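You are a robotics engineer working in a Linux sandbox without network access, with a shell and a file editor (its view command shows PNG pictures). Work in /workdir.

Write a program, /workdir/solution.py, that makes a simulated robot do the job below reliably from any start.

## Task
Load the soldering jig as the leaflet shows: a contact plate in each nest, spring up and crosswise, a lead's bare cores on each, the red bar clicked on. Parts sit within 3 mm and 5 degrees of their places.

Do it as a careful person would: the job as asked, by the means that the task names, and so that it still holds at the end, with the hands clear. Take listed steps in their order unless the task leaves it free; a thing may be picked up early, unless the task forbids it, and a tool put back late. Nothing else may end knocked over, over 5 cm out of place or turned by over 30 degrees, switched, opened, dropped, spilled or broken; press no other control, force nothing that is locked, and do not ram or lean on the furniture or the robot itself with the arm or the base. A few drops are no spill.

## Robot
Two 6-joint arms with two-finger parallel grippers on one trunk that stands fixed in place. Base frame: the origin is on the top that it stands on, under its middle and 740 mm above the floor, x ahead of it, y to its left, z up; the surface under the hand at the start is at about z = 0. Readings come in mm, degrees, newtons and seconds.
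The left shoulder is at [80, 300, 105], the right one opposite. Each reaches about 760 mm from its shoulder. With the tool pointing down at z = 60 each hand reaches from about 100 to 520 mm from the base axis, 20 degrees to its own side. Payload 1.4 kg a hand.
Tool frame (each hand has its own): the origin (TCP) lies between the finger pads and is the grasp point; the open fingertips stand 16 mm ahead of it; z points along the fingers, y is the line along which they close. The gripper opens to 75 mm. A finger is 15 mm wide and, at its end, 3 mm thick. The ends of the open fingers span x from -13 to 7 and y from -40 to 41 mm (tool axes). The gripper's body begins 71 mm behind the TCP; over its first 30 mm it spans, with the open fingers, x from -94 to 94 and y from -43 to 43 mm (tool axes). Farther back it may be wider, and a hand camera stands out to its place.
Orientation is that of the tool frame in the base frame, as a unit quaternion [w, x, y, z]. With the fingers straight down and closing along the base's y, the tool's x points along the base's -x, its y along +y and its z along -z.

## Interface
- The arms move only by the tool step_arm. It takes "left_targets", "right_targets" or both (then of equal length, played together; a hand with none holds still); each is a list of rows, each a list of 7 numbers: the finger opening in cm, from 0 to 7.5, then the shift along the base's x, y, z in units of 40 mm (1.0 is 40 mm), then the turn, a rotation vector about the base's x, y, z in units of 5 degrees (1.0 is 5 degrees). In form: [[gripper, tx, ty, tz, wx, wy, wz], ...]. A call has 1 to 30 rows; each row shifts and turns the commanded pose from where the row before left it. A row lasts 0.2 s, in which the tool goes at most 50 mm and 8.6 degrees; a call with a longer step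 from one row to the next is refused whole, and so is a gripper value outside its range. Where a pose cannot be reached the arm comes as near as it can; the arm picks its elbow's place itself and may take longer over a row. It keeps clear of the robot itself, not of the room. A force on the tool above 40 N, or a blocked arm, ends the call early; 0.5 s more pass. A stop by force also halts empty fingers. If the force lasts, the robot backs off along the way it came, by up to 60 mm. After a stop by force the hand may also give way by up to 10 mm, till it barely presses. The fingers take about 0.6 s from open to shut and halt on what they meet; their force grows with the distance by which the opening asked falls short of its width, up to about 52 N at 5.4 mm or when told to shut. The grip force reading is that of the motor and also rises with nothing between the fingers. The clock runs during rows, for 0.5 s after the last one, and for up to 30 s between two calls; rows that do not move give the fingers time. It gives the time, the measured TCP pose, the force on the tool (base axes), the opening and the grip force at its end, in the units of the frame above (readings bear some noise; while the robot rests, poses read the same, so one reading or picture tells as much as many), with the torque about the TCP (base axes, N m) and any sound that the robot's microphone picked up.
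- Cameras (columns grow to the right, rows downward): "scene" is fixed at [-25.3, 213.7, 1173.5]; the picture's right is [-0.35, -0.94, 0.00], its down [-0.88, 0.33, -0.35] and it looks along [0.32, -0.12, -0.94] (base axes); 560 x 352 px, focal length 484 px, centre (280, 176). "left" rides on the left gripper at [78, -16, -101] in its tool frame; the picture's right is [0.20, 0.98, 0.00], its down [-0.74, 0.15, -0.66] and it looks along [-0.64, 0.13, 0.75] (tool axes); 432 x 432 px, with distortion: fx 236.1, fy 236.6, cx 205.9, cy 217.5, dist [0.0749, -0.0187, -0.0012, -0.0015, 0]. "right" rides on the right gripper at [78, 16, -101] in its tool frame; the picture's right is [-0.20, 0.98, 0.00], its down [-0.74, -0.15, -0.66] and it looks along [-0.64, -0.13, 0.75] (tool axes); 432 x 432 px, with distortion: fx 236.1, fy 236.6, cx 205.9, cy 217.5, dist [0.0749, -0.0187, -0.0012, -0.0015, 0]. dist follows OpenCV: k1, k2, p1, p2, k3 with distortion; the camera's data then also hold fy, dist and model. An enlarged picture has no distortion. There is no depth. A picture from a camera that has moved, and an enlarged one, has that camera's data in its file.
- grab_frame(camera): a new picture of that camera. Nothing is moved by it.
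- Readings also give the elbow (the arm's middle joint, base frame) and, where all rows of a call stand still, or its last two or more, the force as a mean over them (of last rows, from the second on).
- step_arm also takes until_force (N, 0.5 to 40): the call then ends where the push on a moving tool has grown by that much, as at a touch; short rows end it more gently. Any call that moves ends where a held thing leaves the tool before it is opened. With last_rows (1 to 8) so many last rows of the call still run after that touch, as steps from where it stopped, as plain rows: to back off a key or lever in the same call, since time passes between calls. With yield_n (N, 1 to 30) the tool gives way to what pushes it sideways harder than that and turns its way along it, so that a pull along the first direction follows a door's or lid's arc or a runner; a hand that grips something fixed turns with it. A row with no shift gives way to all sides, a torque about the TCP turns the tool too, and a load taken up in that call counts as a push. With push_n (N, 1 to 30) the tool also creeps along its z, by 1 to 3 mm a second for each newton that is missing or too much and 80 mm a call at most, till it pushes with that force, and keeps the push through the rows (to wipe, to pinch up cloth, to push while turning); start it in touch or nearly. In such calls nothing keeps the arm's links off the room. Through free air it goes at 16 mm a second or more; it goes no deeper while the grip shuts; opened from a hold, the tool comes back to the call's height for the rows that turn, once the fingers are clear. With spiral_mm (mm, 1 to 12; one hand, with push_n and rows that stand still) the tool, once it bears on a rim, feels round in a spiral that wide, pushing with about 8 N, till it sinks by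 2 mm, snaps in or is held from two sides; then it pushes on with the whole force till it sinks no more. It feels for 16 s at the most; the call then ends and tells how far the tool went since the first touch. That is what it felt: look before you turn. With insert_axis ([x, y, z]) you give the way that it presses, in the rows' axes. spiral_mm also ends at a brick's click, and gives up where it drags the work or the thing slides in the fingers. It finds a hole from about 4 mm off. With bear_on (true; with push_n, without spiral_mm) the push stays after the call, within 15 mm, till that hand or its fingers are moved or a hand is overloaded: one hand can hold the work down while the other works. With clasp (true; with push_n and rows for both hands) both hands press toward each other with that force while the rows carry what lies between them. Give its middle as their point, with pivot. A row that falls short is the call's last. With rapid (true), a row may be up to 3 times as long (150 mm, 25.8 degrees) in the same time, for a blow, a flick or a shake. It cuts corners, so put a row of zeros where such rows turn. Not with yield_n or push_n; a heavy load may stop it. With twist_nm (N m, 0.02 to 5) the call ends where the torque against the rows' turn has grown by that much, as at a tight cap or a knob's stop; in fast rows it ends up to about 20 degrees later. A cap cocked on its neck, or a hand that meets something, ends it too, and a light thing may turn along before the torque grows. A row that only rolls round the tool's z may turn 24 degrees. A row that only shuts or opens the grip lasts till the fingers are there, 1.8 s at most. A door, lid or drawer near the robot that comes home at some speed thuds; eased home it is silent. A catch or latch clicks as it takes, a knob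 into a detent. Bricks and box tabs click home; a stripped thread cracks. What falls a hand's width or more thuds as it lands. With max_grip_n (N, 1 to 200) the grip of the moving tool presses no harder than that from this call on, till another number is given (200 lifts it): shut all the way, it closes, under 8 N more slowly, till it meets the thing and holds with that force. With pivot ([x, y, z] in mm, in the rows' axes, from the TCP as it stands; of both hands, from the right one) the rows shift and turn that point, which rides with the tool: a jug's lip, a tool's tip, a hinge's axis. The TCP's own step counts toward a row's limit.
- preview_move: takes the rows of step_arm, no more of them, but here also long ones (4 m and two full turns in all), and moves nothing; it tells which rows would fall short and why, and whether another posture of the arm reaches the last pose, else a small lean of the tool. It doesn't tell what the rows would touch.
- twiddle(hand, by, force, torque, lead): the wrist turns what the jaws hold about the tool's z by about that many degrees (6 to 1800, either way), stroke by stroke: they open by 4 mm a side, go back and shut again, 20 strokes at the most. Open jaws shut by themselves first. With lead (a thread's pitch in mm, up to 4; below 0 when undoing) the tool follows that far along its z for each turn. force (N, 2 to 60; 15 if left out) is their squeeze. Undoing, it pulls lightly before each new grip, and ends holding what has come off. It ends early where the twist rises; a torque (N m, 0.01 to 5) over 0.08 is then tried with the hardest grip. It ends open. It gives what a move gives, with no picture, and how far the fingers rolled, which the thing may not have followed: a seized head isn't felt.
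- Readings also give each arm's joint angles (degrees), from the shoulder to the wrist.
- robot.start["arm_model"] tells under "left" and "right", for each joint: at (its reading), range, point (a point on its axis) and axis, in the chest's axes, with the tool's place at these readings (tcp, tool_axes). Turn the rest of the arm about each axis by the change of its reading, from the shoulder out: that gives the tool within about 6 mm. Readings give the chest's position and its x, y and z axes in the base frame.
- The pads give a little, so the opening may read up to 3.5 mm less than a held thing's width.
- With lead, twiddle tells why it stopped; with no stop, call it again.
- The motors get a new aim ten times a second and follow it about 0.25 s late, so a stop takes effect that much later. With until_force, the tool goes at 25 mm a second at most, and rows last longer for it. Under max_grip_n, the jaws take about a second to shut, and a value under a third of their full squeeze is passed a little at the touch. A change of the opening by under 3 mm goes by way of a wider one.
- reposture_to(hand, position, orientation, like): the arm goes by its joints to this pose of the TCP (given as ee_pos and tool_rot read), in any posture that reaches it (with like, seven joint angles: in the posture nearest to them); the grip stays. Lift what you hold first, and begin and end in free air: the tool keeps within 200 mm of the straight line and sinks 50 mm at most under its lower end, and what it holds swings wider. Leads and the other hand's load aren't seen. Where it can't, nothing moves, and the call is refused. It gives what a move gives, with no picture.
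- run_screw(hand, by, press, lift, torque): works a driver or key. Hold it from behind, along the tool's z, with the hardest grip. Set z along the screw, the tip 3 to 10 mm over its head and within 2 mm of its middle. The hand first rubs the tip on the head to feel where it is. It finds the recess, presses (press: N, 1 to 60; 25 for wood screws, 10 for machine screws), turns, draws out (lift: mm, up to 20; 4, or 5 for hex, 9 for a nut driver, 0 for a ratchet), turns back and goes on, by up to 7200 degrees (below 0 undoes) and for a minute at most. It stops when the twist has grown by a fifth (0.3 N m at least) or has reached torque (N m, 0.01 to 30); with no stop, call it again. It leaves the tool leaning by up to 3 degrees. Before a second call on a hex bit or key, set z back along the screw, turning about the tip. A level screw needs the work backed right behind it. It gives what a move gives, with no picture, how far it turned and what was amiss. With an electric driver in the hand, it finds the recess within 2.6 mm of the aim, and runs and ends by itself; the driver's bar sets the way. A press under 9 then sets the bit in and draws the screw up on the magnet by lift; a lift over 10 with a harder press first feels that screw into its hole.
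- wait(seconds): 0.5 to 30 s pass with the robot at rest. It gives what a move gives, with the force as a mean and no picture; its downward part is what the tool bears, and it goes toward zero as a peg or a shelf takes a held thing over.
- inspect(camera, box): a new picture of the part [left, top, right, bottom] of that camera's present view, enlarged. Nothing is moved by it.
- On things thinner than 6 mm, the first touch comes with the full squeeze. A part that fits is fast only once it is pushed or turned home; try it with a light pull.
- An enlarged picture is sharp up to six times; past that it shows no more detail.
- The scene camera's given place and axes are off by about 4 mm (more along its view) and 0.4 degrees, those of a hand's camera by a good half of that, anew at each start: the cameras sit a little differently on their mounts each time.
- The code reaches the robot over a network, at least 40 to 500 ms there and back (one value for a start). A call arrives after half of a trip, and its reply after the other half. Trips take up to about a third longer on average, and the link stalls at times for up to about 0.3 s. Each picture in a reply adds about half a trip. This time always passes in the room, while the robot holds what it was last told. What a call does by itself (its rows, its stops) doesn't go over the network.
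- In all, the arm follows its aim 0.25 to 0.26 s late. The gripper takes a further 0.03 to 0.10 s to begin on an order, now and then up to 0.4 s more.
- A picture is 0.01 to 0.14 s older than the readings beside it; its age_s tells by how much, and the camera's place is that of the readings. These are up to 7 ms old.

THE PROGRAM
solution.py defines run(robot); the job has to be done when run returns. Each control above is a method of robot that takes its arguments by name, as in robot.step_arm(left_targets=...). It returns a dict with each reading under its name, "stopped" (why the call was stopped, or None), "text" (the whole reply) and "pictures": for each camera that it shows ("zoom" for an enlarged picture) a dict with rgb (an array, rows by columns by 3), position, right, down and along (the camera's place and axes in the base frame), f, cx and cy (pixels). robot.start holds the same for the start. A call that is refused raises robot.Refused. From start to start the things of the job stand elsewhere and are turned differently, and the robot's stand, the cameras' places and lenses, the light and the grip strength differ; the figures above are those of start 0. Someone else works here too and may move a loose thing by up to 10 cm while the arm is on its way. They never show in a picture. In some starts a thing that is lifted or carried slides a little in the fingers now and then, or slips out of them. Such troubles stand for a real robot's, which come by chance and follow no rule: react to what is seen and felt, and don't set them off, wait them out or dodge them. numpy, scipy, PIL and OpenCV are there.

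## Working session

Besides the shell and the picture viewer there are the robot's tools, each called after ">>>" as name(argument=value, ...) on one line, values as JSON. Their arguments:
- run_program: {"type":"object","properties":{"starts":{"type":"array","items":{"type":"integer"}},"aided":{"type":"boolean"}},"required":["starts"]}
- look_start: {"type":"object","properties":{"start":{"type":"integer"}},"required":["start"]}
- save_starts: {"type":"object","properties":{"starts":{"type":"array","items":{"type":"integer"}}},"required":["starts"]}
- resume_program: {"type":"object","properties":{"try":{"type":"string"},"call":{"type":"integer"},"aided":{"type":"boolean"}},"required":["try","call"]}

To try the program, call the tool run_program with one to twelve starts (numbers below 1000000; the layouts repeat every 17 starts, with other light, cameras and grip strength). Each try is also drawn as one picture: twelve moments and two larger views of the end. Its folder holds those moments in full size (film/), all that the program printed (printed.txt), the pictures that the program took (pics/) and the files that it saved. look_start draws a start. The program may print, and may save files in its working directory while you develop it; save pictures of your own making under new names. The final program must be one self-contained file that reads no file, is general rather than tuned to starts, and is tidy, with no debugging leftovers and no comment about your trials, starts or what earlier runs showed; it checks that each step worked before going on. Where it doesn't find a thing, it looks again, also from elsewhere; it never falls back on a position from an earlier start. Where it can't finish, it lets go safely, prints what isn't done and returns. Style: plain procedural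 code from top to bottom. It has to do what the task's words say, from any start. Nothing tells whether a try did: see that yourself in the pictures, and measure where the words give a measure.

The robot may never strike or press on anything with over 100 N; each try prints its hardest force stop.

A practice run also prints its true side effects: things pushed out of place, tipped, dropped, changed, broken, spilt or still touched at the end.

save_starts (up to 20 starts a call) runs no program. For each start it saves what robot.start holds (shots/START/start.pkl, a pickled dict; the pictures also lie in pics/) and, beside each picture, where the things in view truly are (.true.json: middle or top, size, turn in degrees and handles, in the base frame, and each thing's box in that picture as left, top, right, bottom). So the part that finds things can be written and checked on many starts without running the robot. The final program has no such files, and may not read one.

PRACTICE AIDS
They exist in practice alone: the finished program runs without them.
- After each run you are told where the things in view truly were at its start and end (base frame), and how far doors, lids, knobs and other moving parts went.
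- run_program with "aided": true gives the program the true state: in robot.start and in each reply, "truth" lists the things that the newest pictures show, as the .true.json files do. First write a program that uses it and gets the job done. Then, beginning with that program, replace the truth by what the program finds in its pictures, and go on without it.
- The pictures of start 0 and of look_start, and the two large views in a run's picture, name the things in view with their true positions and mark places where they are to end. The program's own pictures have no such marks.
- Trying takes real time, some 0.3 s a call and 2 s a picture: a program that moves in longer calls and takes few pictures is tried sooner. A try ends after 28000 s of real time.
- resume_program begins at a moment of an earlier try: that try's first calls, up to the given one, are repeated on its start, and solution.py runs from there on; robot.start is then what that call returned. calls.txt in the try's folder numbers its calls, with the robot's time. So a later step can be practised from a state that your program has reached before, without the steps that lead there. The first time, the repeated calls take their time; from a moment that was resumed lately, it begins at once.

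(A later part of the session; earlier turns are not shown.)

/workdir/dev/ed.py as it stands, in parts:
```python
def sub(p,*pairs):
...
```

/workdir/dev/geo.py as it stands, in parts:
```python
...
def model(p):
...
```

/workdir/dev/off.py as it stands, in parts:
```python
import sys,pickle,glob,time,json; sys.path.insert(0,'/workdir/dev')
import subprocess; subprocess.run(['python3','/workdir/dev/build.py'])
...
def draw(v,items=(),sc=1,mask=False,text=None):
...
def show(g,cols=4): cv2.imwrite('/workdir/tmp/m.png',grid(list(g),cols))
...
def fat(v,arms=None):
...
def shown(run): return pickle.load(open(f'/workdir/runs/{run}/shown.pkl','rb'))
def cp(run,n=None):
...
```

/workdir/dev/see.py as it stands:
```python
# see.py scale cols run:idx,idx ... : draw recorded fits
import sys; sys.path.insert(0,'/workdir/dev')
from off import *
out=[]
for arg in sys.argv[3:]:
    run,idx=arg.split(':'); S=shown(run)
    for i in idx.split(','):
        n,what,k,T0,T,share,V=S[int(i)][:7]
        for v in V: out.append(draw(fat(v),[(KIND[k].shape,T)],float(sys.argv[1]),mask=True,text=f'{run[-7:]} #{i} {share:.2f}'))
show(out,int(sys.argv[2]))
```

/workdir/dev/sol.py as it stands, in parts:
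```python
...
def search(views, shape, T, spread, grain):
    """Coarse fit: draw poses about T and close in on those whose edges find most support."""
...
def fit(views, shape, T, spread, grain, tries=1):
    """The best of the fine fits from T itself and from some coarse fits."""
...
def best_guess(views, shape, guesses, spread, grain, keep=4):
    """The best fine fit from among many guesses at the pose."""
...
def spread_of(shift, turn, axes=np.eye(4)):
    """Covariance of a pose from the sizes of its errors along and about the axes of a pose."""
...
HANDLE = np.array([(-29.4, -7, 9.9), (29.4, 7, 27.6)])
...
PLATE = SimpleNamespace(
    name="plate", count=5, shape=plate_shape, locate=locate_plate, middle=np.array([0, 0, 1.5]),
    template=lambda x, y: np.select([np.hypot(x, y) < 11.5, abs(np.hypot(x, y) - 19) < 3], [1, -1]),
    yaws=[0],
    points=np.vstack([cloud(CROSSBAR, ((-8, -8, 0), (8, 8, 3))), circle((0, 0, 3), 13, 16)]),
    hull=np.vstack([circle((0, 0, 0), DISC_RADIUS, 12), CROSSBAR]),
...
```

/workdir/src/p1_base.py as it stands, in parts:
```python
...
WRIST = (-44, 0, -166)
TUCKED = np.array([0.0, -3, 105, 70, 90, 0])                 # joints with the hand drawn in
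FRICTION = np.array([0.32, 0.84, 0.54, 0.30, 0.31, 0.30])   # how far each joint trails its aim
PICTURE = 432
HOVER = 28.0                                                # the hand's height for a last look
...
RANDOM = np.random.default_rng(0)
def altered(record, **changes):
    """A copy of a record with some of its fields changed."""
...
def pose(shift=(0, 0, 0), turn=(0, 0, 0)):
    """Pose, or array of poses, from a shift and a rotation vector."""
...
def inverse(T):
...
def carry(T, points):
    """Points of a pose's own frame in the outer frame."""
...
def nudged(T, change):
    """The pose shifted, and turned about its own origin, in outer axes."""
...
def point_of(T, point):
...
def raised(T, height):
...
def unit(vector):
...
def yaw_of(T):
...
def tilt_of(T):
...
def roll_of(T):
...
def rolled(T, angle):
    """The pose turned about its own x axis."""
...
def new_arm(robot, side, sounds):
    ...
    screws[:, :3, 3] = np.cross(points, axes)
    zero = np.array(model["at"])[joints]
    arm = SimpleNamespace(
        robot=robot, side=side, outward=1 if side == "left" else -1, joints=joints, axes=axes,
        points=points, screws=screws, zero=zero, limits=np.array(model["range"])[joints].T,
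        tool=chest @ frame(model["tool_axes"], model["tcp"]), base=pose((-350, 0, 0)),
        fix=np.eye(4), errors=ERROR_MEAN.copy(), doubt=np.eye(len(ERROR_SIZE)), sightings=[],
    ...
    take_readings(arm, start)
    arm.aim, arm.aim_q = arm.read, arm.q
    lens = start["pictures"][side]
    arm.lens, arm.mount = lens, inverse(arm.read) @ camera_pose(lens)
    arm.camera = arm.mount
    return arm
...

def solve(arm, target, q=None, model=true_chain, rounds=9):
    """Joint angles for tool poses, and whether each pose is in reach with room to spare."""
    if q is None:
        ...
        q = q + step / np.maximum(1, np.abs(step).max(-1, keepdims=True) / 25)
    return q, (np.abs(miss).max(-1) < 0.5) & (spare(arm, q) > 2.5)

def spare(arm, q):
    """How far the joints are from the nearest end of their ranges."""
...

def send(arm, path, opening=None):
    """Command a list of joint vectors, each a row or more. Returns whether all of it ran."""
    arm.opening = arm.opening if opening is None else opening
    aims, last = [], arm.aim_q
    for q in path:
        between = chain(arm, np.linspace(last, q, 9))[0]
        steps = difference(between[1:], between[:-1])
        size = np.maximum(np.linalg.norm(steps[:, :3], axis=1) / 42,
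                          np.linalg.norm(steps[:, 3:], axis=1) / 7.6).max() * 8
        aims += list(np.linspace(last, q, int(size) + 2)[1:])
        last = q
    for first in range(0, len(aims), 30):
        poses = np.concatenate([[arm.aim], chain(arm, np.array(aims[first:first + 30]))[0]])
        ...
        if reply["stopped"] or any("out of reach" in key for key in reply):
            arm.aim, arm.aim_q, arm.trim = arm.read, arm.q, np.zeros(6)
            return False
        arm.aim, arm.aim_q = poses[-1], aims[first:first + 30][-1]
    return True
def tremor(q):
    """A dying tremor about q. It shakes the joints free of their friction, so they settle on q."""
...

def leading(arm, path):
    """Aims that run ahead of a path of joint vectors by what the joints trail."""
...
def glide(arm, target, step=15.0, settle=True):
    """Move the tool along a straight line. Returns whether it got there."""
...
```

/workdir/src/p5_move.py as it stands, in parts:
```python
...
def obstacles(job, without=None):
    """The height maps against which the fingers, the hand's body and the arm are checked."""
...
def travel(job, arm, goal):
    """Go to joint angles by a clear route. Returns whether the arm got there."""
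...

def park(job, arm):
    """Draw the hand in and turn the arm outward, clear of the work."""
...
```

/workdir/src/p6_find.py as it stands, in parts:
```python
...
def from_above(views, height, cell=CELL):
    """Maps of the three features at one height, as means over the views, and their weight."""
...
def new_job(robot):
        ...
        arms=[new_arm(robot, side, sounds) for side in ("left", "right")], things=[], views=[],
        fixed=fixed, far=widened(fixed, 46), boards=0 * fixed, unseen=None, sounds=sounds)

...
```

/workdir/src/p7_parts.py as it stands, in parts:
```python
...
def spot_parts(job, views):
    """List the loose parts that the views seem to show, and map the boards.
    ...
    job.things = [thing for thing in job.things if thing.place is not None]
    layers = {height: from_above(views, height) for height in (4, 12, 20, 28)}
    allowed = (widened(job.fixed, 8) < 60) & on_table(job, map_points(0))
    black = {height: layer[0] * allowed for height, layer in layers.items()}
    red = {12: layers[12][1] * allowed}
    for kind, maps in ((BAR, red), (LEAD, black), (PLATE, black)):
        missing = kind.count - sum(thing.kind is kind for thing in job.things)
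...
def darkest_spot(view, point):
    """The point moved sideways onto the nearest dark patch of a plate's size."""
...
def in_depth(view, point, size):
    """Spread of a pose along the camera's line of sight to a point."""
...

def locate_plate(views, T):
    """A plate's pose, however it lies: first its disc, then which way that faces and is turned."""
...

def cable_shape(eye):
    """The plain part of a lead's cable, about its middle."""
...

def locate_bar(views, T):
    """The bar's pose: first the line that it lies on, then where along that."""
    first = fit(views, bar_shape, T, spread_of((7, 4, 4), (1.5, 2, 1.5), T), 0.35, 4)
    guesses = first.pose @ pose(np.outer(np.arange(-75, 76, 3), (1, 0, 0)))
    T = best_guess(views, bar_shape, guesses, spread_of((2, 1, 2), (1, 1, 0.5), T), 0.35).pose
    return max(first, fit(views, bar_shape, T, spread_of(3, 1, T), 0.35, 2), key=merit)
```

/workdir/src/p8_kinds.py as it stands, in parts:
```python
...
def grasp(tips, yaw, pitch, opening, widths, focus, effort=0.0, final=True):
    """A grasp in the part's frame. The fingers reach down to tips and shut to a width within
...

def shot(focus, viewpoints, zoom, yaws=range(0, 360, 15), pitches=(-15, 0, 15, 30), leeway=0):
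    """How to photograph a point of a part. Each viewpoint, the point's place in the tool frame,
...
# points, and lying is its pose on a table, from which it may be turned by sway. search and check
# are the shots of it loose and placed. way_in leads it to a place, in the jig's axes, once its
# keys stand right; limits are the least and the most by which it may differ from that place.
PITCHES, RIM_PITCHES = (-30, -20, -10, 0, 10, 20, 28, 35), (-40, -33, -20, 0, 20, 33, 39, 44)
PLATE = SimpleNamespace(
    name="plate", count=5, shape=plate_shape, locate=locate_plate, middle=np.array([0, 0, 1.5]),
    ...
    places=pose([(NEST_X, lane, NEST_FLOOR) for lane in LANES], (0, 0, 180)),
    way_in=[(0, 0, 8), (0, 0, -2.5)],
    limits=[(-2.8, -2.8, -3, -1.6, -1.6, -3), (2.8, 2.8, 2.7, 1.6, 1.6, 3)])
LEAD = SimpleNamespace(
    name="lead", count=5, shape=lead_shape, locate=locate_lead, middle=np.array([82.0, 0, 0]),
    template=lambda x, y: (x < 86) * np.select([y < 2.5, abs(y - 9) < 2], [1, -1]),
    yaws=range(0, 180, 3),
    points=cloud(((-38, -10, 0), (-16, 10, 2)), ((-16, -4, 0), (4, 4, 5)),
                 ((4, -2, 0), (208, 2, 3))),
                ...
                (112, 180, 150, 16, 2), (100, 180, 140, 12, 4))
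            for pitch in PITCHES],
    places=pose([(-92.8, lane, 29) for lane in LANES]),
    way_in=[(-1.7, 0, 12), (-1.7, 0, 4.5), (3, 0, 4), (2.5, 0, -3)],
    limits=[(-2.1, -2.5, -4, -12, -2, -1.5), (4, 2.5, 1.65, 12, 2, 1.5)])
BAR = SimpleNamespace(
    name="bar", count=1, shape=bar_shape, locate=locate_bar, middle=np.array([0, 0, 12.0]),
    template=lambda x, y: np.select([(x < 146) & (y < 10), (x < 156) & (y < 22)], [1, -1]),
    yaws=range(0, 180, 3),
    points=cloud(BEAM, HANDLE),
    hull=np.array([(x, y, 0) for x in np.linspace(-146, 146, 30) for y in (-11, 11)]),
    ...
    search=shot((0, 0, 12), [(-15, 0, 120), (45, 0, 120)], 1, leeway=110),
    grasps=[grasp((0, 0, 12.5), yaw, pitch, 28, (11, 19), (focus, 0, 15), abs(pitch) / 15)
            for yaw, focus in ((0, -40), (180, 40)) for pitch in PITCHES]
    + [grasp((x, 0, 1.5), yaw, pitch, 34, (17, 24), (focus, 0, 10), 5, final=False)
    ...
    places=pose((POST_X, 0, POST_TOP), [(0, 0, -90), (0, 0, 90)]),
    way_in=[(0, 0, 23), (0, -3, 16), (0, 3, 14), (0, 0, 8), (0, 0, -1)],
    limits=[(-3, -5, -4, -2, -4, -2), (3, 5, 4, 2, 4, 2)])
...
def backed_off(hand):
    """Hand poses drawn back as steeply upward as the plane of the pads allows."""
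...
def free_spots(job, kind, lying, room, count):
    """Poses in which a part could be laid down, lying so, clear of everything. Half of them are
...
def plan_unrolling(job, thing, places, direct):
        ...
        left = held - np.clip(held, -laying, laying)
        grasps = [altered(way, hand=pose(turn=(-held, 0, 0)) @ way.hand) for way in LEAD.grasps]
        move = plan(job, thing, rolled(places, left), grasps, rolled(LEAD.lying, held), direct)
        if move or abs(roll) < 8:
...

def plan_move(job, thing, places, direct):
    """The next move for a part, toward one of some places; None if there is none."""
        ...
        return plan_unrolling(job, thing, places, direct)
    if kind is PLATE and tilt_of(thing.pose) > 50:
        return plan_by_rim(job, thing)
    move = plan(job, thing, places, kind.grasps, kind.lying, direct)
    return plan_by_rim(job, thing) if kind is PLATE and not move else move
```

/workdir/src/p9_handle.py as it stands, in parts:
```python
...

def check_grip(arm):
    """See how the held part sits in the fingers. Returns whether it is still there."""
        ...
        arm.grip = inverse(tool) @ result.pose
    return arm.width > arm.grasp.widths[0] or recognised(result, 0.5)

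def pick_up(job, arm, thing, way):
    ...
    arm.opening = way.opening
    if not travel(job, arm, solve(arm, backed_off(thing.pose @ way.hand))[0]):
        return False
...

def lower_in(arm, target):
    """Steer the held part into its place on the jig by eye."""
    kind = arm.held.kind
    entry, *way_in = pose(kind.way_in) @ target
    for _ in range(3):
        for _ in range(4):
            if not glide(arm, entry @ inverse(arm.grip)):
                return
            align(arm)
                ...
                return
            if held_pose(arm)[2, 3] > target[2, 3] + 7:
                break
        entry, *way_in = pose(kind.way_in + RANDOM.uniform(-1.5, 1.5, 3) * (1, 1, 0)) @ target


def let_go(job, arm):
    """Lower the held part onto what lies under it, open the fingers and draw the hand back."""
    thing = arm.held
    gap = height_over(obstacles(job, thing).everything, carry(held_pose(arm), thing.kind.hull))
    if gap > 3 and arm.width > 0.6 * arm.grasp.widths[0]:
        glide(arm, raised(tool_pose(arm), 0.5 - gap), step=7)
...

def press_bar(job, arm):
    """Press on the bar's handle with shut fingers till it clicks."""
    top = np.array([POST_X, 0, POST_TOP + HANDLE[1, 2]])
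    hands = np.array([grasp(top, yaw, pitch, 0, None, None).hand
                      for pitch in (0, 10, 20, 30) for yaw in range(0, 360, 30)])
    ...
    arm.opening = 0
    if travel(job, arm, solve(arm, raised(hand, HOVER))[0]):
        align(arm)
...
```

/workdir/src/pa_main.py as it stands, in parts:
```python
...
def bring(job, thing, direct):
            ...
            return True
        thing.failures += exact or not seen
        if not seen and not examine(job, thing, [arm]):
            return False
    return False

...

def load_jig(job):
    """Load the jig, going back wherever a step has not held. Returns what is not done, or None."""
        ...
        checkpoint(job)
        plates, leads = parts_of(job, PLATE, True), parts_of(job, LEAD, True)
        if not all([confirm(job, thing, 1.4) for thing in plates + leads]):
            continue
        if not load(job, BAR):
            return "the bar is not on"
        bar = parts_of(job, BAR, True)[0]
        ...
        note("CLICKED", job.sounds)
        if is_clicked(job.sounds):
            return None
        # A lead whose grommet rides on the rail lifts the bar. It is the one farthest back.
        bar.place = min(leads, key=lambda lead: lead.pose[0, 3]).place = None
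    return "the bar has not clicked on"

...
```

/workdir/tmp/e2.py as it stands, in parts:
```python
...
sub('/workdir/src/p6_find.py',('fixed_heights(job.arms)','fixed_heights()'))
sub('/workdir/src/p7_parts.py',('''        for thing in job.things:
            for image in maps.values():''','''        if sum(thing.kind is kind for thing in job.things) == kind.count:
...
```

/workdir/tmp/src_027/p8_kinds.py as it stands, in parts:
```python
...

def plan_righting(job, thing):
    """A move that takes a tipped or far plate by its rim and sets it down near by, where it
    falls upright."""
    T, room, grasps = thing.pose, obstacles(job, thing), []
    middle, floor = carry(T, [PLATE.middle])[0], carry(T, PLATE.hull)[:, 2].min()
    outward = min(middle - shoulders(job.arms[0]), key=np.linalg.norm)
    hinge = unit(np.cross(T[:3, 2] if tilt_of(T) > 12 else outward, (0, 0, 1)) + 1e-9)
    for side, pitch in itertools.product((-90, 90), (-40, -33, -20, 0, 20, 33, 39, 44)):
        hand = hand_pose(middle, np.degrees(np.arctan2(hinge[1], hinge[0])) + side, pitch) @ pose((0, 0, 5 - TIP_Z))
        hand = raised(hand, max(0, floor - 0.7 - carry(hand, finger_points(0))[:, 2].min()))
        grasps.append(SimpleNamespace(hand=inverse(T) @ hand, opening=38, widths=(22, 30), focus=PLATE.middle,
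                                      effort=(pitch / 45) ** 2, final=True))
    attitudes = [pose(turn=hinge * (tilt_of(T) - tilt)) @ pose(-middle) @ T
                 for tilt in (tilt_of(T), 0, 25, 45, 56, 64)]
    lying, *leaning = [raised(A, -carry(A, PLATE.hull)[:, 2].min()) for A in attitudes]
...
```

```bash
cd /workdir; cat dev/ed.py; cat > tmp/e1.py <<'E'
import sys; sys.path.insert(0,'/workdir/dev')
from ed import sub
sub('src/p1_base.py',
('''TUCKED = np.array([0.0, -3, 105, 70, 90, 0])                 # joints with the hand drawn in
''','''TUCKED = np.array([0.0, -3, 105, 70, 90, 0])                # joints with the hand drawn in
STRETCHED = 25.0                                            # a straighter elbow may tip over
'''),
('''    zero = np.array(model["at"])[joints]
''','''    zero, limits = np.array(model["at"])[joints], np.array(model["range"])[joints].T
    limits[0, 2] = STRETCHED
'''),
('''        points=points, screws=screws, zero=zero, limits=np.array(model["range"])[joints].T,
''','''        points=points, screws=screws, zero=zero, limits=limits,
'''),
('''def send(arm, path, opening=None):
    """Command a list of joint vectors, each a row or more. Returns whether all of it ran."""
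    arm.opening = arm.opening if opening is None else opening
''','''def play(arm, path):
    """Command a list of joint vectors, each a row or more. Returns whether all of it ran."""
'''),
('''            arm.aim, arm.aim_q, arm.trim = arm.read, arm.q, np.zeros(6)
            return False
''','''            arm.aim, arm.aim_q = arm.read, arm.q
            return False
'''),
('''def leading(arm, path):''','''def send(arm, path, opening=None):
    """Play a path with an opening of the fingers. If it is cut short, the robot's aim is no longer
    known, so the hand is made to settle on it."""
    arm.opening = arm.opening if opening is None else opening
    if play(arm, path):
        return True
    play(arm, tremor(arm.q))
    arm.aim, arm.aim_q, arm.trim = arm.read, arm.q, np.zeros(6)
    return False


def leading(arm, path):'''))
s=open('src/p7_parts.py').read()
a=s.index('def locate_plate'); b=s.index('def cable_shape')
s=s[:a]+'''def fit_plate(view, middle, leans, scatter):
    """Fits of a plate: first its disc, from some leans and places scattered about the middle,
    then which way the best discs face and are turned."""
    discs, results = [], []
    for yaw, tilt in leans:
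        start = pose(RANDOM.normal(middle, (scatter, scatter, 0)), (0, 0, yaw))
        start = rolled(start, tilt) @ pose(-PLATE.middle)
        spread = spread_of(2 + scatter / 3, (10, 10, 0.1) if tilt else 0.5, start)
        discs.append(fit([view], disc_shape, start, spread + in_depth(view, middle, 8), 0.3, 2))
    spread = spread_of(2, 6) + in_depth(view, middle, 4)
    for disc, turn in itertools.product(sorted(discs, key=merit)[-3:], (0, 180)):
        centred = disc.pose @ pose(PLATE.middle)
        sight_line = unit(centred[:3, 3] - view.pose[:3, 3])
        centred = nudged(centred, np.r_[0, 0, 0, turn * sight_line])
        guesses = [rolled(centred, flip) @ pose(-PLATE.middle, (0, 0, spin))
                   for flip in (0, 180) for spin in range(0, 360, 10)]
        results.append(best_guess([view], plate_shape, guesses, spread, 0.22))
    return results


def locate_plate(views, T):
    """A plate's pose, however it lies. The search is widened till the plate fits well."""
    view, expected = views[-1], point_of(T, PLATE.middle)
    darkest, results = darkest_spot(view, expected), []
    flat, leaning = [(0, 0)], [(yaw, 35) for yaw in range(0, 360, 60)]
    tipped = leaning + [(yaw, 85) for yaw in range(0, 180, 30)]
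    for leans, scatter, enough in ((flat, 0, 0.7), (tipped, 0, 0.55),
                                   (4 * flat + 2 * leaning, 5, 0.52), (tipped, 5, 0)):
        middle = (darkest + expected) / 2 if scatter else darkest
        results += fit_plate(view, middle, leans, scatter)
        spread = spread_of(2, 10) + in_depth(view, middle, 5)
        results.append(fit([view], plate_shape, max(results, key=merit).pose, spread, 0.22, 5))
        if max(results, key=merit).share > enough:
            break
    return max(results, key=merit)


'''+s[b:]
open('src/p7_parts.py','w').write(s)
E
python3 tmp/e1.py; python3 dev/lg.py 028_start115 'bar|!' 560 700 200 | head -40; python3 - <<'E'
import sys; sys.path.insert(0,'/workdir/dev')
from off import *
S=shown('028_start115')
print([(i,round(s[5],2)) for i,s in enumerate(S) if s[2]=='bar'])
E
tail -30 runs/028_start115/printed.txt | cut -c1-200; ls runs/028_start115
```

```text
def sub(p,*pairs):
    s=open(p).read()
    for a,b in pairs:
        assert s.count(a)==1,(p,a,s.count(a)); s=s.replace(a,b)
    open(p,'w').write(s)
562 1072 ex bar #106 at [36.1 -6.8 34.8] yaw -89 tilt 1 m[11.7 -9.8 0.4 0.3 1.4 0.9] 0.27/390 TRUE [417, 145, 43] y90.0 t84 
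566 1078 ex bar #107 at [36.4 -15.3 34.2] yaw -90 tilt 1 m[11.9 -18.2 -0.2 -0.1 2.9 0.5] 0.27/382 TRUE [417, 145, 43] y90.0 t84 
643 1206 ex bar #108 at [46.8 -7 17.3] yaw 90 tilt 4 m[-5.2 1 17.3 -0.3 -4.3 -3.3] 0.31/346 TRUE [417, 145, 43] y90.0 t84 
647 1212 ex bar #109 at [47.2 -6.5 13.9] yaw 89 tilt 4 m[-4.8 1.5 13.9 -1.8 -3.5 -3.4] 0.32/335 TRUE [417, 145, 43] y90.0 t84 
[(98, np.float64(0.6)), (99, np.float64(0.56)), (100, np.float64(0.62)), (101, np.float64(0.59)), (102, np.float64(0.64)), (103, np.float64(0.58)), (104, np.float64(0.56)), (105, np.float64(0.28)), (106, np.float64(0.27)), (107, np.float64(0.27)), (108, np.float64(0.31)), (109, np.float64(0.32)), (110, np.float64(0.28)), (111, np.float64(0.23)), (112, np.float64(0.25)), (113, np.float64(0.23)), (114, np.float64(0.3)), (115, np.float64(0.29)), (116, np.float64(0.32)), (117, np.float64(0.32)), (118, np.float64(0.24)), (119, np.float64(0.24)), (120, np.float64(0.28)), (121, np.float64(0.24))]
Not done: the bar is not on.
calls.txt
cp133.pkl
cp160.pkl
cp174.pkl
cp205.pkl
cp222.pkl
cp250.pkl
cp278.pkl
cp291.pkl
cp319.pkl
cp348.pkl
cp380.pkl
cp412.pkl
cp441.pkl
cp466.pkl
cp501.pkl
film
film.png
log.txt
pics
printed.txt
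shown.pkl
solution.py
views.pkl
```

```bash
cd /workdir; python3 dev/lg.py 028_start115 '.' 490 562 150 | grep -v align | head -50; python3 dev/see.py 0.8 4 028_start115:99,100,102,105,106,108
```

```text
490 946 cf lead #95 at [-92.4 -0.1 28.3] yaw 0 tilt 0 m[0.4 -0.1 -0.7 -0.2 -0.1 0] 0.60/71 TRUE [366, 150, 27] y-90.0 t0 
493 949 cf lead #96 at [-92.4 -50.1 28.4] yaw 0 tilt 0 m[0.4 -0.1 -0.6 0.2 0.1 0.1] 0.59/69 TRUE [366, 100, 27] y-90.0 t0 
496 952 cf lead #97 at [-92.6 -100 28.6] yaw 0 tilt 1 m[0.2 0 -0.4 0.8 0.1 0.1] 0.62/69 TRUE [366, 50, 27] y-90.0 t0 
501 962 ex bar #98 at [23.6 -429.7 2] yaw 157 tilt 1 m[1.6 0.3 2 1.1 -0.7 0.8] 0.60/398 TRUE [400, -279, 14] y-23.0 t0 
501 962 checkpoint 
501 962 option 1 15 0 10.82 
501 962 plan bar right 0 [21.8 0 31.7] tilt 0 [6.5 0 29 54.1 0 171.7] 28 
503 970 sight bar #99 at [24.7 -430.8 0.8] yaw 157 tilt 1 m[1.1 -1.1 -1.2 -0.4 0 0.1] 0.56/138 TRUE [400, -279, 14] y-23.0 t0 
504 974 at grasp [-0.3 1.6 0] [-0.4 -0.2 -1] 
505 976 at grasp [-0.3 1.1 -0] [-0.9 -0.4 -1] 
506 978 shut 15.60 
507 979 lifted 15.60 [0.1 0.4 -1.6] 
508 979 sight bar #100 at [24.1 -434.5 26.5] yaw 157 tilt 1 m[2.1 -2.8 -1.5 0.1 0.8 -0.2] 0.62/72 TRUE [397, -280, 41] y-23.0 t1 
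511 985 sight bar #101 at [20.6 -3.8 60.6] yaw -90 tilt 1 m[-0.1 0.6 -0.2 0.2 -0.2 0.1] 0.59/72 TRUE [396, 141, 76] y90.0 t1 
513 989 hover [0.2 -2 -7.4 -0.7 0.4 -0.3] 
515 992 hover [-0.9 -3.3 -3.3 -0.8 0.5 -0.3] 
517 995 hover [-0.4 -3 -2.9 -0.5 0.2 -0.3] 
519 998 hover [0.4 -1.6 2.1 -0.2 0 0] 
525 1011 sight bar #102 at [22.9 0.7 45.2] yaw -90 tilt 1 m[-0.2 0 -0.1 -1.2 0.1 0.1] 0.64/72 TRUE [398, 145, 62] y90.0 t1 
525 1011 down [-1.4 -1.5 1.6] [1.1 0.7 13.5 -0.3 -0.9 -0.2] 
527 1014 hover [-2.2 -0.3 -2.4 -0.4 0.3 0.1] 
529 1017 hover [-2 -0.1 -4.8 -0.3 0.3 0.3] 
531 1020 hover [-1.3 0.7 -1 -0.1 0.1 0.1] 
533 1023 hover [-1.5 0.5 -6.3 -0.4 0.4 0.2] 
539 1035 sight bar #103 at [23.3 2.3 45.3] yaw -90 tilt 1 m[0.1 -0.2 -0.3 -1.3 0.1 -0] 0.58/72 TRUE [398, 146, 62] y90.0 t1 
539 1035 down [2 2.1 6.3] [1.5 2.3 13.6 -0.2 -0.9 0] 
541 1039 hover [-2.4 -0.5 -7.8 -0.6 0.4 0.2] 
543 1042 hover [-1.7 -0.8 -3.5 -0.4 0.2 0.1] 
545 1045 hover [-1.8 -0.5 -5.5 -0.6 0.4 0.1] 
547 1048 hover [-1.2 0.4 -1.2 -0.3 0.1 0.2] 
553 1060 sight bar #104 at [23.6 1.8 45.2] yaw -90 tilt 1 m[0.1 -0.2 0.1 -1.2 0.1 -0] 0.56/71 TRUE [400, 145, 62] y90.0 t1 
553 1060 down [-2.3 -2.2 2.6] [1.8 1.8 13.5 0 -0.8 0.1] 
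558 1066 sight bar #105 at [31.1 2.9 20.5] yaw -92 tilt 9 m[6.7 0 -13.9 -5.7 -6.3 -1.4] 0.28/151 TRUE [417, 145, 43] y90.0 t84 
558 1066 left [2.6 2.9 2.7 1 -1.7 -0] 
562 1072 ex bar #106 at [36.1 -6.8 34.8] yaw -89 tilt 1 m[11.7 -9.8 0.4 0.3 1.4 0.9] 0.27/390 TRUE [417, 145, 43] y90.0 t84 
```

View /workdir/tmp/m.png

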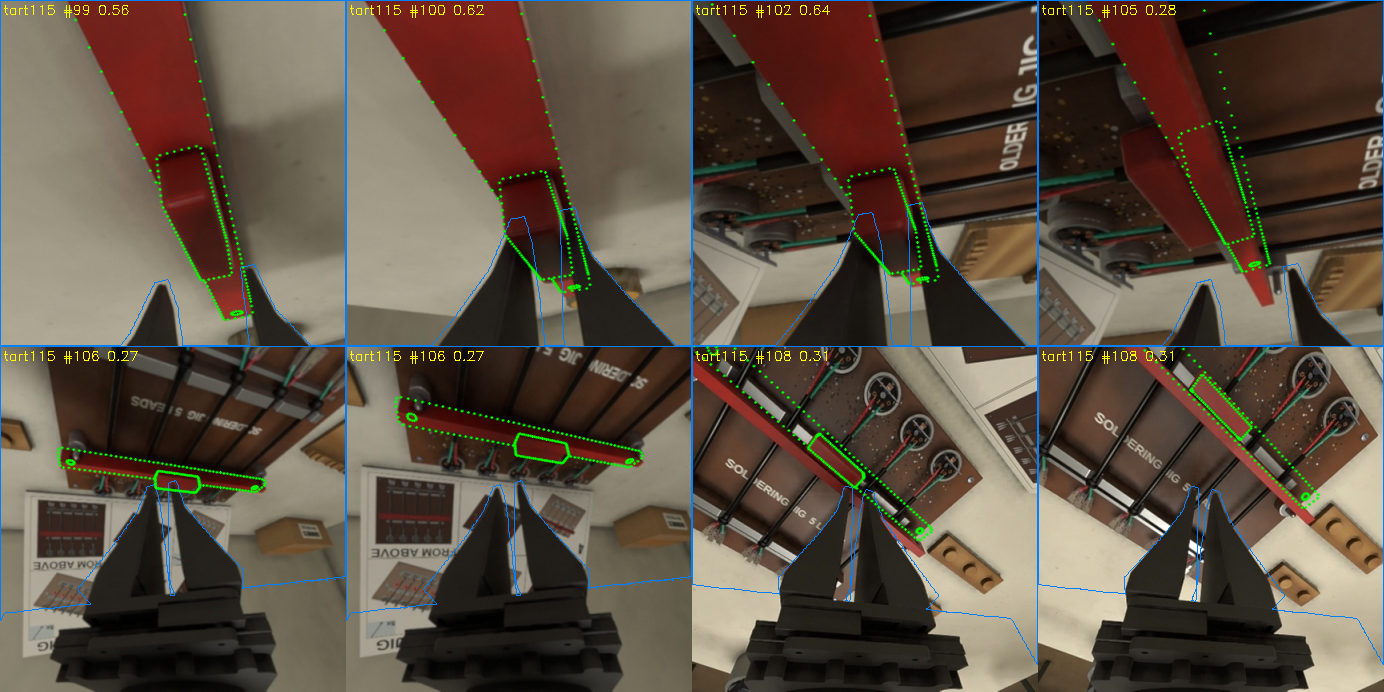

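```bash
cd /workdir; cat > tmp/a.py <<'E'
import re,glob,numpy as np
for f in sorted(glob.glob('runs/02[5-8]_start*/log.txt')):
    L=open(f).read().splitlines(); jy=None; out=[]
    for l in L:
        m=re.search(r'confirm lead #\d+ at \[(.*?)\].*TRUE \[(\d+), (-?\d+)',l)
        if m and abs(float(m[1].split()[2])-28.4)<1: jy=round((int(m[3])-float(m[1].split()[1]))/50)*50
        m=re.search(r'plan bar (\w+) (\d) \[.*?\] tilt \d+ \[(.*?)\]',l)
        if m: g=np.array(m[3].split(),float); out.append(f'\n  {m[1]} grasp {g[[0,3,4,5]]}'); 
        m=re.search(r'sight bar #\d+ at \[(.*?)\].*TRUE \[(-?\d+), (-?\d+), (\d+)',l)
        if m and jy is not None and out:
            p=np.array(m[1].split(),float)
            if abs(p[0]-22)<6 and abs(p[1])<10: out.append('%.1f@%d'%(p[1]-(int(m[3])-jy),p[2]))
    if out: print(f.split('/')[1],*out,end=''); print()
E
python3 tmp/a.py | paste -sd' ' | sed 's/ 02/\n02/g' | tr -s ' '
```

```text
027_start100 left grasp [0.5 0. 0. 0. ]
027_start86 left grasp [ -0.5 0. 0. 180. ]
027_start88 left grasp [ -0.5 0. 0. 180. ]
027_start92 left grasp [0.5 0. 0. 0. ]
027_start93 left grasp [ -6.4 -46.6 0. 173.9]
027_start96 right grasp [ -1.6 0. -10. 0. ] left grasp [ -0.5 0. 0. 180. ]
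027_start97 left grasp [ 1.6 15.7 -0. 179.3]
027_start98 right grasp [ 6.5 54.1 -0. 171.7]
027_start99 left grasp [0.5 0. 0. 0. ]
028_start102 right grasp [ 1.6 15.7 -0. 179.3]
028_start103 left grasp [ -0.5 0. 0. 180. ]
028_start104 right grasp [ 1.6 15.7 -0. 179.3]
028_start106 left grasp [0.5 0. 0. 0. ]
028_start107 left grasp [ 3.6 31.3 -0. 177.3]
028_start108 right grasp [0.5 0. 0. 0. ] right grasp [0.5 0. 0. 0. ]
028_start111 left grasp [ -0.5 0. 0. 180. ]
028_start112 right grasp [ -1.6 0. -10. 0. ]
028_start115 right grasp [ 6.5 54.1 -0. 171.7]
028_start118 right grasp [ -0.5 0. 0. 180. ]
028_start128 left grasp [ -0.5 0. 0. 180. ]
028_start132 right grasp [ 6.5 54.1 -0. 171.7]
```

```bash
cd /workdir; grep -h "confirm lead" runs/028_start118/log.txt | tail -1; sed -i 's/TRUE \\\[(\\d+), (-?\\d+)/TRUE \\[(\\d+), (-?\\d+)/; s/<1: jy/<1.5: jy/' tmp/a.py; python3 - <<'E'
import re,glob,numpy as np
for f in sorted(glob.glob('/workdir/runs/02[5-8]_start*/log.txt')):
    L=open(f).read().splitlines(); jy=None; out=[]
    for l in L:
        m=re.search(r'confirm lead #\d+ at \[(.*?)\].*TRUE \[(\d+), (-?\d+)',l)
        if m: jy=(int(m[3])-float(m[1].split()[1]))
        m=re.search(r'plan bar (\w+) (\d) \[.*?\] tilt \d+ \[(.*?)\]',l)
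        if m: g=np.array(m[3].split(),float); out.append(f'{m[1]} pitch {g[0]:.1f}'); 
        m=re.search(r'sight bar #\d+ at \[(.*?)\].*TRUE \[(-?\d+), (-?\d+), (\d+)',l)
        if m and jy is not None and out:
            p=np.array(m[1].split(),float)
            if abs(p[0]-22)<8 and abs(p[1])<12: e=p[1]-(int(m[3])-jy); out.append('%.1f@%d'%((e+25)%50-25,p[2]))
    if out: print(f.split('/')[-2],*out)
E
```

```text
474 871 confirm lead #88 at [ -92.5 -100.    28.9] yaw 0 tilt 1 moved [ 0.3 -0.  -0.1  0.5  0.3  0.1] share 0.56/69 TRUE [316.0, -150.0, 27.0] y-90.0 t0
027_start100 left pitch 0.5
027_start86 left pitch -0.5
027_start88 left pitch -0.5
027_start92 left pitch 0.5
027_start93 left pitch -6.4
027_start96 right pitch -1.6 left pitch -0.5
027_start97 left pitch 1.6
027_start98 right pitch 6.5
027_start99 left pitch 0.5
028_start102 right pitch 1.6
028_start103 left pitch -0.5
028_start104 right pitch 1.6
028_start106 left pitch 0.5
028_start107 left pitch 3.6
028_start108 right pitch 0.5 right pitch 0.5
028_start111 left pitch -0.5
028_start112 right pitch -1.6
028_start115 right pitch 6.5
028_start118 right pitch -0.5
028_start128 left pitch -0.5
028_start132 right pitch 6.5
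```

```bash
cd /workdir; python3 - <<'E'
import re,glob,numpy as np
for f in sorted(glob.glob('/workdir/runs/02[5-8]_start*/log.txt')):
    L=open(f).read().splitlines(); jy=None; out=[]
    for l in L:
        m=re.search(r'confirm lead #\d+ at \[(.*?)\].*TRUE \[([\d.]+), (-?[\d.]+)',l)
        if m: jy=(float(m[3])-float(m[1].split()[1]))
        m=re.search(r'plan bar (\w+) (\d) \[.*?\] tilt \d+ \[(.*?)\]',l)
        if m: g=np.array(m[3].split(),float); out.append(f'{m[1]} pitch {g[0]:.1f}'); 
        m=re.search(r'sight bar #\d+ at \[(.*?)\].*TRUE \[(-?[\d.]+), (-?[\d.]+)',l)
        if m and jy is not None and out:
            p=np.array(m[1].split(),float)
            if abs(p[0]-22)<8 and abs(p[1])<12: e=p[1]-(float(m[3])-jy); out.append('%.1f@%d'%((e+25)%50-25,p[2]))
    if out: print(f.split('/')[-2],*out)
E
```

```text
027_start100 left pitch 0.5 0.7@66 0.6@32 0.8@32
027_start86 left pitch -0.5 0.1@66 0.9@33 -0.8@32
027_start88 left pitch -0.5 0.8@65 0.8@32 0.7@32
027_start92 left pitch 0.5 -0.2@66 0.3@32 0.6@32
027_start93 left pitch -6.4 -1.0@57 -1.3@34 -1.1@34
027_start96 right pitch -1.6 0.9@67 0.9@32 -2.1@38 left pitch -0.5 1.1@33 1.1@60 0.1@63 0.9@32
027_start97 left pitch 1.6 -0.9@69 -0.2@32 0.1@32
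027_start98 right pitch 6.5 3.8@64 3.9@32 2.8@31
027_start99 left pitch 0.5 1.1@64 1.0@32 0.9@31
028_start102 right pitch 1.6 1.3@58 2.2@29
028_start103 left pitch -0.5 0.7@61 0.2@33 1.1@32
028_start104 right pitch 1.6 0.9@64 1.4@33 0.5@32
028_start106 left pitch 0.5 1.2@65 1.3@33 0.4@32
028_start107 left pitch 3.6 -2.8@67 -0.7@48 -1.3@32 -0.6@31
028_start108 right pitch 0.5 right pitch 0.5 1.0@64 0.8@33 1.1@30
028_start111 left pitch -0.5 1.4@65 1.2@32 1.1@31
028_start112 right pitch -1.6 0.8@65 1.0@32 0.6@31
028_start115 right pitch 6.5 5.2@60 5.7@45 6.3@45 6.8@45
028_start118 right pitch -0.5 0.7@64 1.3@33 0.6@31
028_start128 left pitch -0.5 -0.1@67 -0.4@36 -0.3@35 1.6@34
028_start132 right pitch 6.5 2.1@64 3.9@32 2.9@31
```

```bash
cd /workdir
cat > tmp/e2.py <<'E'
import sys; sys.path.insert(0,'/workdir/dev')
from ed import sub
sub('src/p1_base.py',
('''def solve(arm, target, q=None, model=true_chain, rounds=9):
    """Joint angles for tool poses, and whether each pose is in reach with room to spare."""''',
'''def solve(arm, target, q=None, model=true_chain, rounds=9, margin=2.5):
    """Joint angles for tool poses, and whether each pose is in reach with a margin to spare."""'''),
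('''(spare(arm, q) > 2.5)''','''(spare(arm, q) > margin)'''))
sub('src/p5_move.py',
('''def park(job, arm):''','''def travel_to(job, arm, hand):
    """Go to a tool pose by a clear route. Returns whether the arm got there."""
    goal, usable = solve(arm, hand, margin=0)
    return usable and travel(job, arm, goal)


def park(job, arm):'''))
sub('src/p6_find.py',
('''unseen=None, sounds=sounds)''','''unseen=None, sounds=sounds,
        mishaps=0)'''))
sub('src/p7_parts.py',
('''    layers = {height: from_above(views, height) for height in (4, 12, 20, 28)}''',
'''    layers = {height: from_above(views, height) for height in (4, 12, 20, 28, 44)}'''),
('''    black = {height: layer[0] * allowed for height, layer in layers.items()}
    red = {12: layers[12][1] * allowed}
''','''    black = {height: layers[height][0] * allowed for height in (4, 12, 20, 28)}
    red = {height: layers[height][1] * allowed for height in (12, 44)}
'''))
s=open('src/p7_parts.py').read()
s=s[:s.index('def locate_bar')]+'''def locate_bar(views, T):
    """The bar's pose: first the line that it lies on, then where along that. Unless it fits well
    upright, it may have toppled."""
    middle, results = pose(point_of(T, BAR.middle), (0, 0, yaw_of(T))), []
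    for roll, sway in ((0, 1.5), (0, 8), (90, 8), (-90, 8), (40, 15), (-40, 15)):
        T = rolled(middle, roll) @ pose(-BAR.middle)
        spread = spread_of((7, 4, 4 + sway / 4), (sway, 2, 1.5), middle)
        first = fit(views, bar_shape, T, spread, 0.35, 4)
        guesses = first.pose @ pose(np.outer(np.arange(-75, 76, 3), (1, 0, 0)))
        T = best_guess(views, bar_shape, guesses, spread_of((2, 1, 2), (1, 1, 0.5), T), 0.35).pose
        results += [first, fit(views, bar_shape, T, spread_of(3, (sway, 1, 1), T), 0.35, 2)]
        if max(results, key=merit).share > 0.5:
            break
    return max(results, key=merit)
'''
open('src/p7_parts.py','w').write(s)
sub('src/p8_kinds.py',
('''def shot(focus,''','''def leaned(way, angle, **changes):
    """A grasp turned about the part's x axis."""
    return altered(way, hand=pose(turn=(angle, 0, 0)) @ way.hand, **changes)


def shot(focus,'''),
('''# are the shots of it loose and placed. way_in leads it to a place, in the jig's axes, once its
# keys stand right; limits are the least and the most by which it may differ from that place.
''','''# are the shots of it loose and placed. way_in leads it to a place, in the jig's axes, once its
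# keys stand right; where it hangs up, that is tried again to either side, by grope. limits are
# the least and the most by which it may differ from the place.
'''),
('''    way_in=[(0, 0, 8), (0, 0, -2.5)],''','''    way_in=[(0, 0, 8), (0, 0, -2.5)], grope=(0, 0, 0),'''),
('''            for pitch in PITCHES],
    places=pose([(-92.8''','''            for pitch in PITCHES]
    + [leaned(grasp((x, 0, -5.3), yaw, pitch, 13, (3.5, 7.5), (focus, 0, 0), 4, final=False), lean)
       for x, yaw, focus in ((50, 0, 12), (112, 180, 150)) for pitch in (0, 25)
       for lean in (-25, 25)],
    places=pose([(-92.8'''),
('''(3, 0, 4), (2.5, 0, -3)],''','''(3, 0, 4), (2.5, 0, -3)], grope=(0, 0, 0),'''),
('''    grasps=[grasp((0, 0, 12.5), yaw, pitch, 28, (11, 19), (focus, 0, 15), abs(pitch) / 15)
''','''    grasps=[grasp((0, 0, 12.5), yaw, pitch, 28, (11, 19), (focus, 0, 15), abs(pitch) / 15,
                  final=abs(pitch) <= 20)
'''),
('''(0, 0, 8), (0, 0, -1)],''','''(0, 0, 8), (0, 0, -1)], grope=(0, 5.5, 0),'''),
('''        grasps = [altered(way, hand=pose(turn=(-held, 0, 0)) @ way.hand) for way in LEAD.grasps]
''','''        grasps = [leaned(way, -held) for way in LEAD.grasps]
'''),
('''def plan_move(job''','''def plan_righting(job, thing):
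    """A move that takes the bar from its side and leaves it leaning so that it falls upright."""
    side = np.sign(roll_of(thing.pose))
    lying, leaning = [raised(A, -carry(A, BAR.hull)[:, 2].min())
                      for A in rolled(np.eye(4), side * np.array([90, 42]))]
    tips = (0, side * HANDLE[1, 2] / -2, -2)
    grasps = [leaned(grasp(tips, yaw, pitch, 38, (23, 31), (focus, 0, 12)), -90 * side)
              for yaw, focus in ((0, -40), (180, 40)) for pitch in PITCHES]
    goals = free_spots(job, BAR, leaning, obstacles(job, thing), 400)
    move = plan(job, thing, goals, grasps, lying)
    return move and altered(move, goal=None)


def plan_move(job'''),
('''    if kind is PLATE and tilt_of(thing.pose) > 50:
        return plan_by_rim(job, thing)
''','''    if tilt_of(thing.pose) > 50:
        return plan_by_rim(job, thing) if kind is PLATE else plan_righting(job, thing)
'''))
sub('src/p9_handle.py',
('''def check_grip(arm):''','''def feels_part(arm):
    """Whether the fingers are held apart by the part that they have taken."""
    return arm.width > arm.grasp.widths[0]


def check_grip(arm):'''),
('''    return arm.width > arm.grasp.widths[0] or recognised(result, 0.5)''','''    return feels_part(arm) or recognised(result, 0.5)'''),
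('''    if not travel(job, arm, solve(arm, backed_off(thing.pose @ way.hand))[0]):''','''    if not travel_to(job, arm, backed_off(thing.pose @ way.hand)):'''),
('''    if travel(job, arm, solve(arm, raised(hand, HOVER))[0]):''','''    if travel_to(job, arm, raised(hand, HOVER)):'''),
('''    entry, *way_in = pose(kind.way_in) @ target
    for _ in range(3):
''','''    for side in (0, 1, -1):
        offset = side * (kind.grope + RANDOM.uniform(-1.5, 1.5, 3) * (1, 1, 0))
        entry, *way_in = pose(kind.way_in + offset) @ target
'''),
('''            if held_pose(arm)[2, 3] > target[2, 3] + 7:
                break
        entry, *way_in = pose(kind.way_in + RANDOM.uniform(-1.5, 1.5, 3) * (1, 1, 0)) @ target
''','''            if hangs_up(arm, target):
                break
'''),
('''def lower_in(arm, target):''','''def hangs_up(arm, target):
    """Whether the held part stands on top of what it should go down into."""
    return held_pose(arm)[2, 3] > target[2, 3] + 7 and not is_clicked(arm.sounds)


def lower_in(arm, target):'''),
('''    thing = arm.held
    arrived = travel(job, arm, solve(arm, raised(target, HOVER + 6) @ inverse(arm.grip))[0])
''','''    thing, hover = arm.held, raised(target, HOVER + 6) @ inverse(arm.grip)
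    arrived = travel_to(job, arm, hover) or feels_part(arm) and travel_to(job, arm, hover)
'''),
('''            lower_in(arm, target)
        else:
            glide(arm, raised(target, 0.5) @ inverse(arm.grip), step=7)
''','''            lower_in(arm, target)
        else:
            glide(arm, raised(target, 0.5) @ inverse(arm.grip), step=7)
        if exact and thing.kind is BAR and feels_part(arm) and hangs_up(arm, target):
            # Left on top of its pins the bar would topple, so it goes back where it lay.
            glide(arm, hover, settle=False)
            return put_down(job, arm, thing.pose, False)
'''))
sub('src/pa_main.py',
('''        thing.failures += exact or not seen
        if not seen and not examine(job, thing, [arm]):
''','''        thing.failures += exact or not seen
        job.mishaps += not seen
        if not seen and not examine(job, thing, [arm]):
'''),
('''def load_jig(job):''','''def all_seated(job):
    """Look once more at each plate and lead on the jig. Returns whether all are still seated."""
    things = parts_of(job, PLATE, True) + parts_of(job, LEAD, True)
    return all([confirm(job, thing, 1.4) for thing in things])


def load_jig(job):'''),
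('''        plates, leads = parts_of(job, PLATE, True), parts_of(job, LEAD, True)
        if not all([confirm(job, thing, 1.4) for thing in plates + leads]):
            continue
        if not load(job, BAR):
''','''        if not all_seated(job):
            continue
        job.mishaps = 0
        if not load(job, BAR):
'''),
('''            press_bar(job, arm)
        clear_hands(job)
''','''            press_bar(job, arm)
        undisturbed = not job.mishaps or all_seated(job)
        clear_hands(job)
'''),
('''        if is_clicked(job.sounds):
            return None
        # A lead whose grommet rides on the rail lifts the bar. It is the one farthest back.
        bar.place = min(leads, key=lambda lead: lead.pose[0, 3]).place = None
''','''        if undisturbed and is_clicked(job.sounds):
            return None
        if undisturbed:
            # A lead whose grommet rides on the rail lifts the bar. It is the one farthest back.
            min(parts_of(job, LEAD, True), key=lambda lead: lead.pose[0, 3]).place = None
        bar.place = None
        bring(job, bar, False)
'''))
E
python3 tmp/e2.py; python3 dev/build.py; python3 dev/lint.py | grep -v shadows
cat > tmp/a.py <<'E'
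import sys; sys.path.insert(0,'/workdir/dev')
from off import *
S=shown('028_start115'); out=[]
for i in range(106,122,2):
    n,what,k,T0,T,share,V=S[i][:7]; v=[fat(x) for x in V]; t=time.time()
    if T0[2,3]<5: T0=raised(T0,32)
    r=locate_bar(v,T0); print(i,'%.2f'%r.share,r.pose[:3,3],'roll %.0f yaw %.0f'%(roll_of(r.pose),yaw_of(r.pose)),'%.1fs'%(time.time()-t))
    out.append(draw(v[0],[(bar_shape,r.pose)],0.8,text='%d %.2f'%(i,r.share)))
show(out,4)
job=cp('028_start115',501); job.things=[t for t in job.things if t.kind is not BAR]
for V in pickle.load(open('runs/028_start115/views.pkl','rb'))[1:4]:
    spot_parts(job,[fat(v,job.arms) for v in V]); print([(t.kind.name,point_of(t.pose,t.kind.middle),round(t.score,2)) for t in job.things if t.place is None])
E
python3 tmp/a.py
```

```text
unused globals set()
unused local fingertip_shape {'eye'}
fields never read {None}
long [] lines 1939
106 0.31 [33.76 -2.59 46.25] roll 84 yaw -91 15.1s
108 0.48 [26.13 -5.13 44.78] roll 81 yaw 90 14.1s
110 0.41 [27.78 -5.41 40.39] roll 86 yaw 90 14.2s
112 0.38 [26.   -4.34 42.72] roll 86 yaw 90 16.6s
114 0.48 [26.28 -4.87 44.51] roll 81 yaw 90 14.0s
116 0.49 [26.52 -4.65 46.07] roll 80 yaw 90 13.4s
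118 0.36 [27.22 -4.78 40.94] roll 86 yaw 90 14.1s
120 0.38 [26.94 -4.07 41.79] roll 86 yaw 90 12.5s
[('bar', array([32., -4., 44.]), np.float32(0.44))]
[('bar', array([30., -4., 44.]), np.float32(0.45))]
[('bar', array([32., -6., 44.]), np.float32(0.44))]
```

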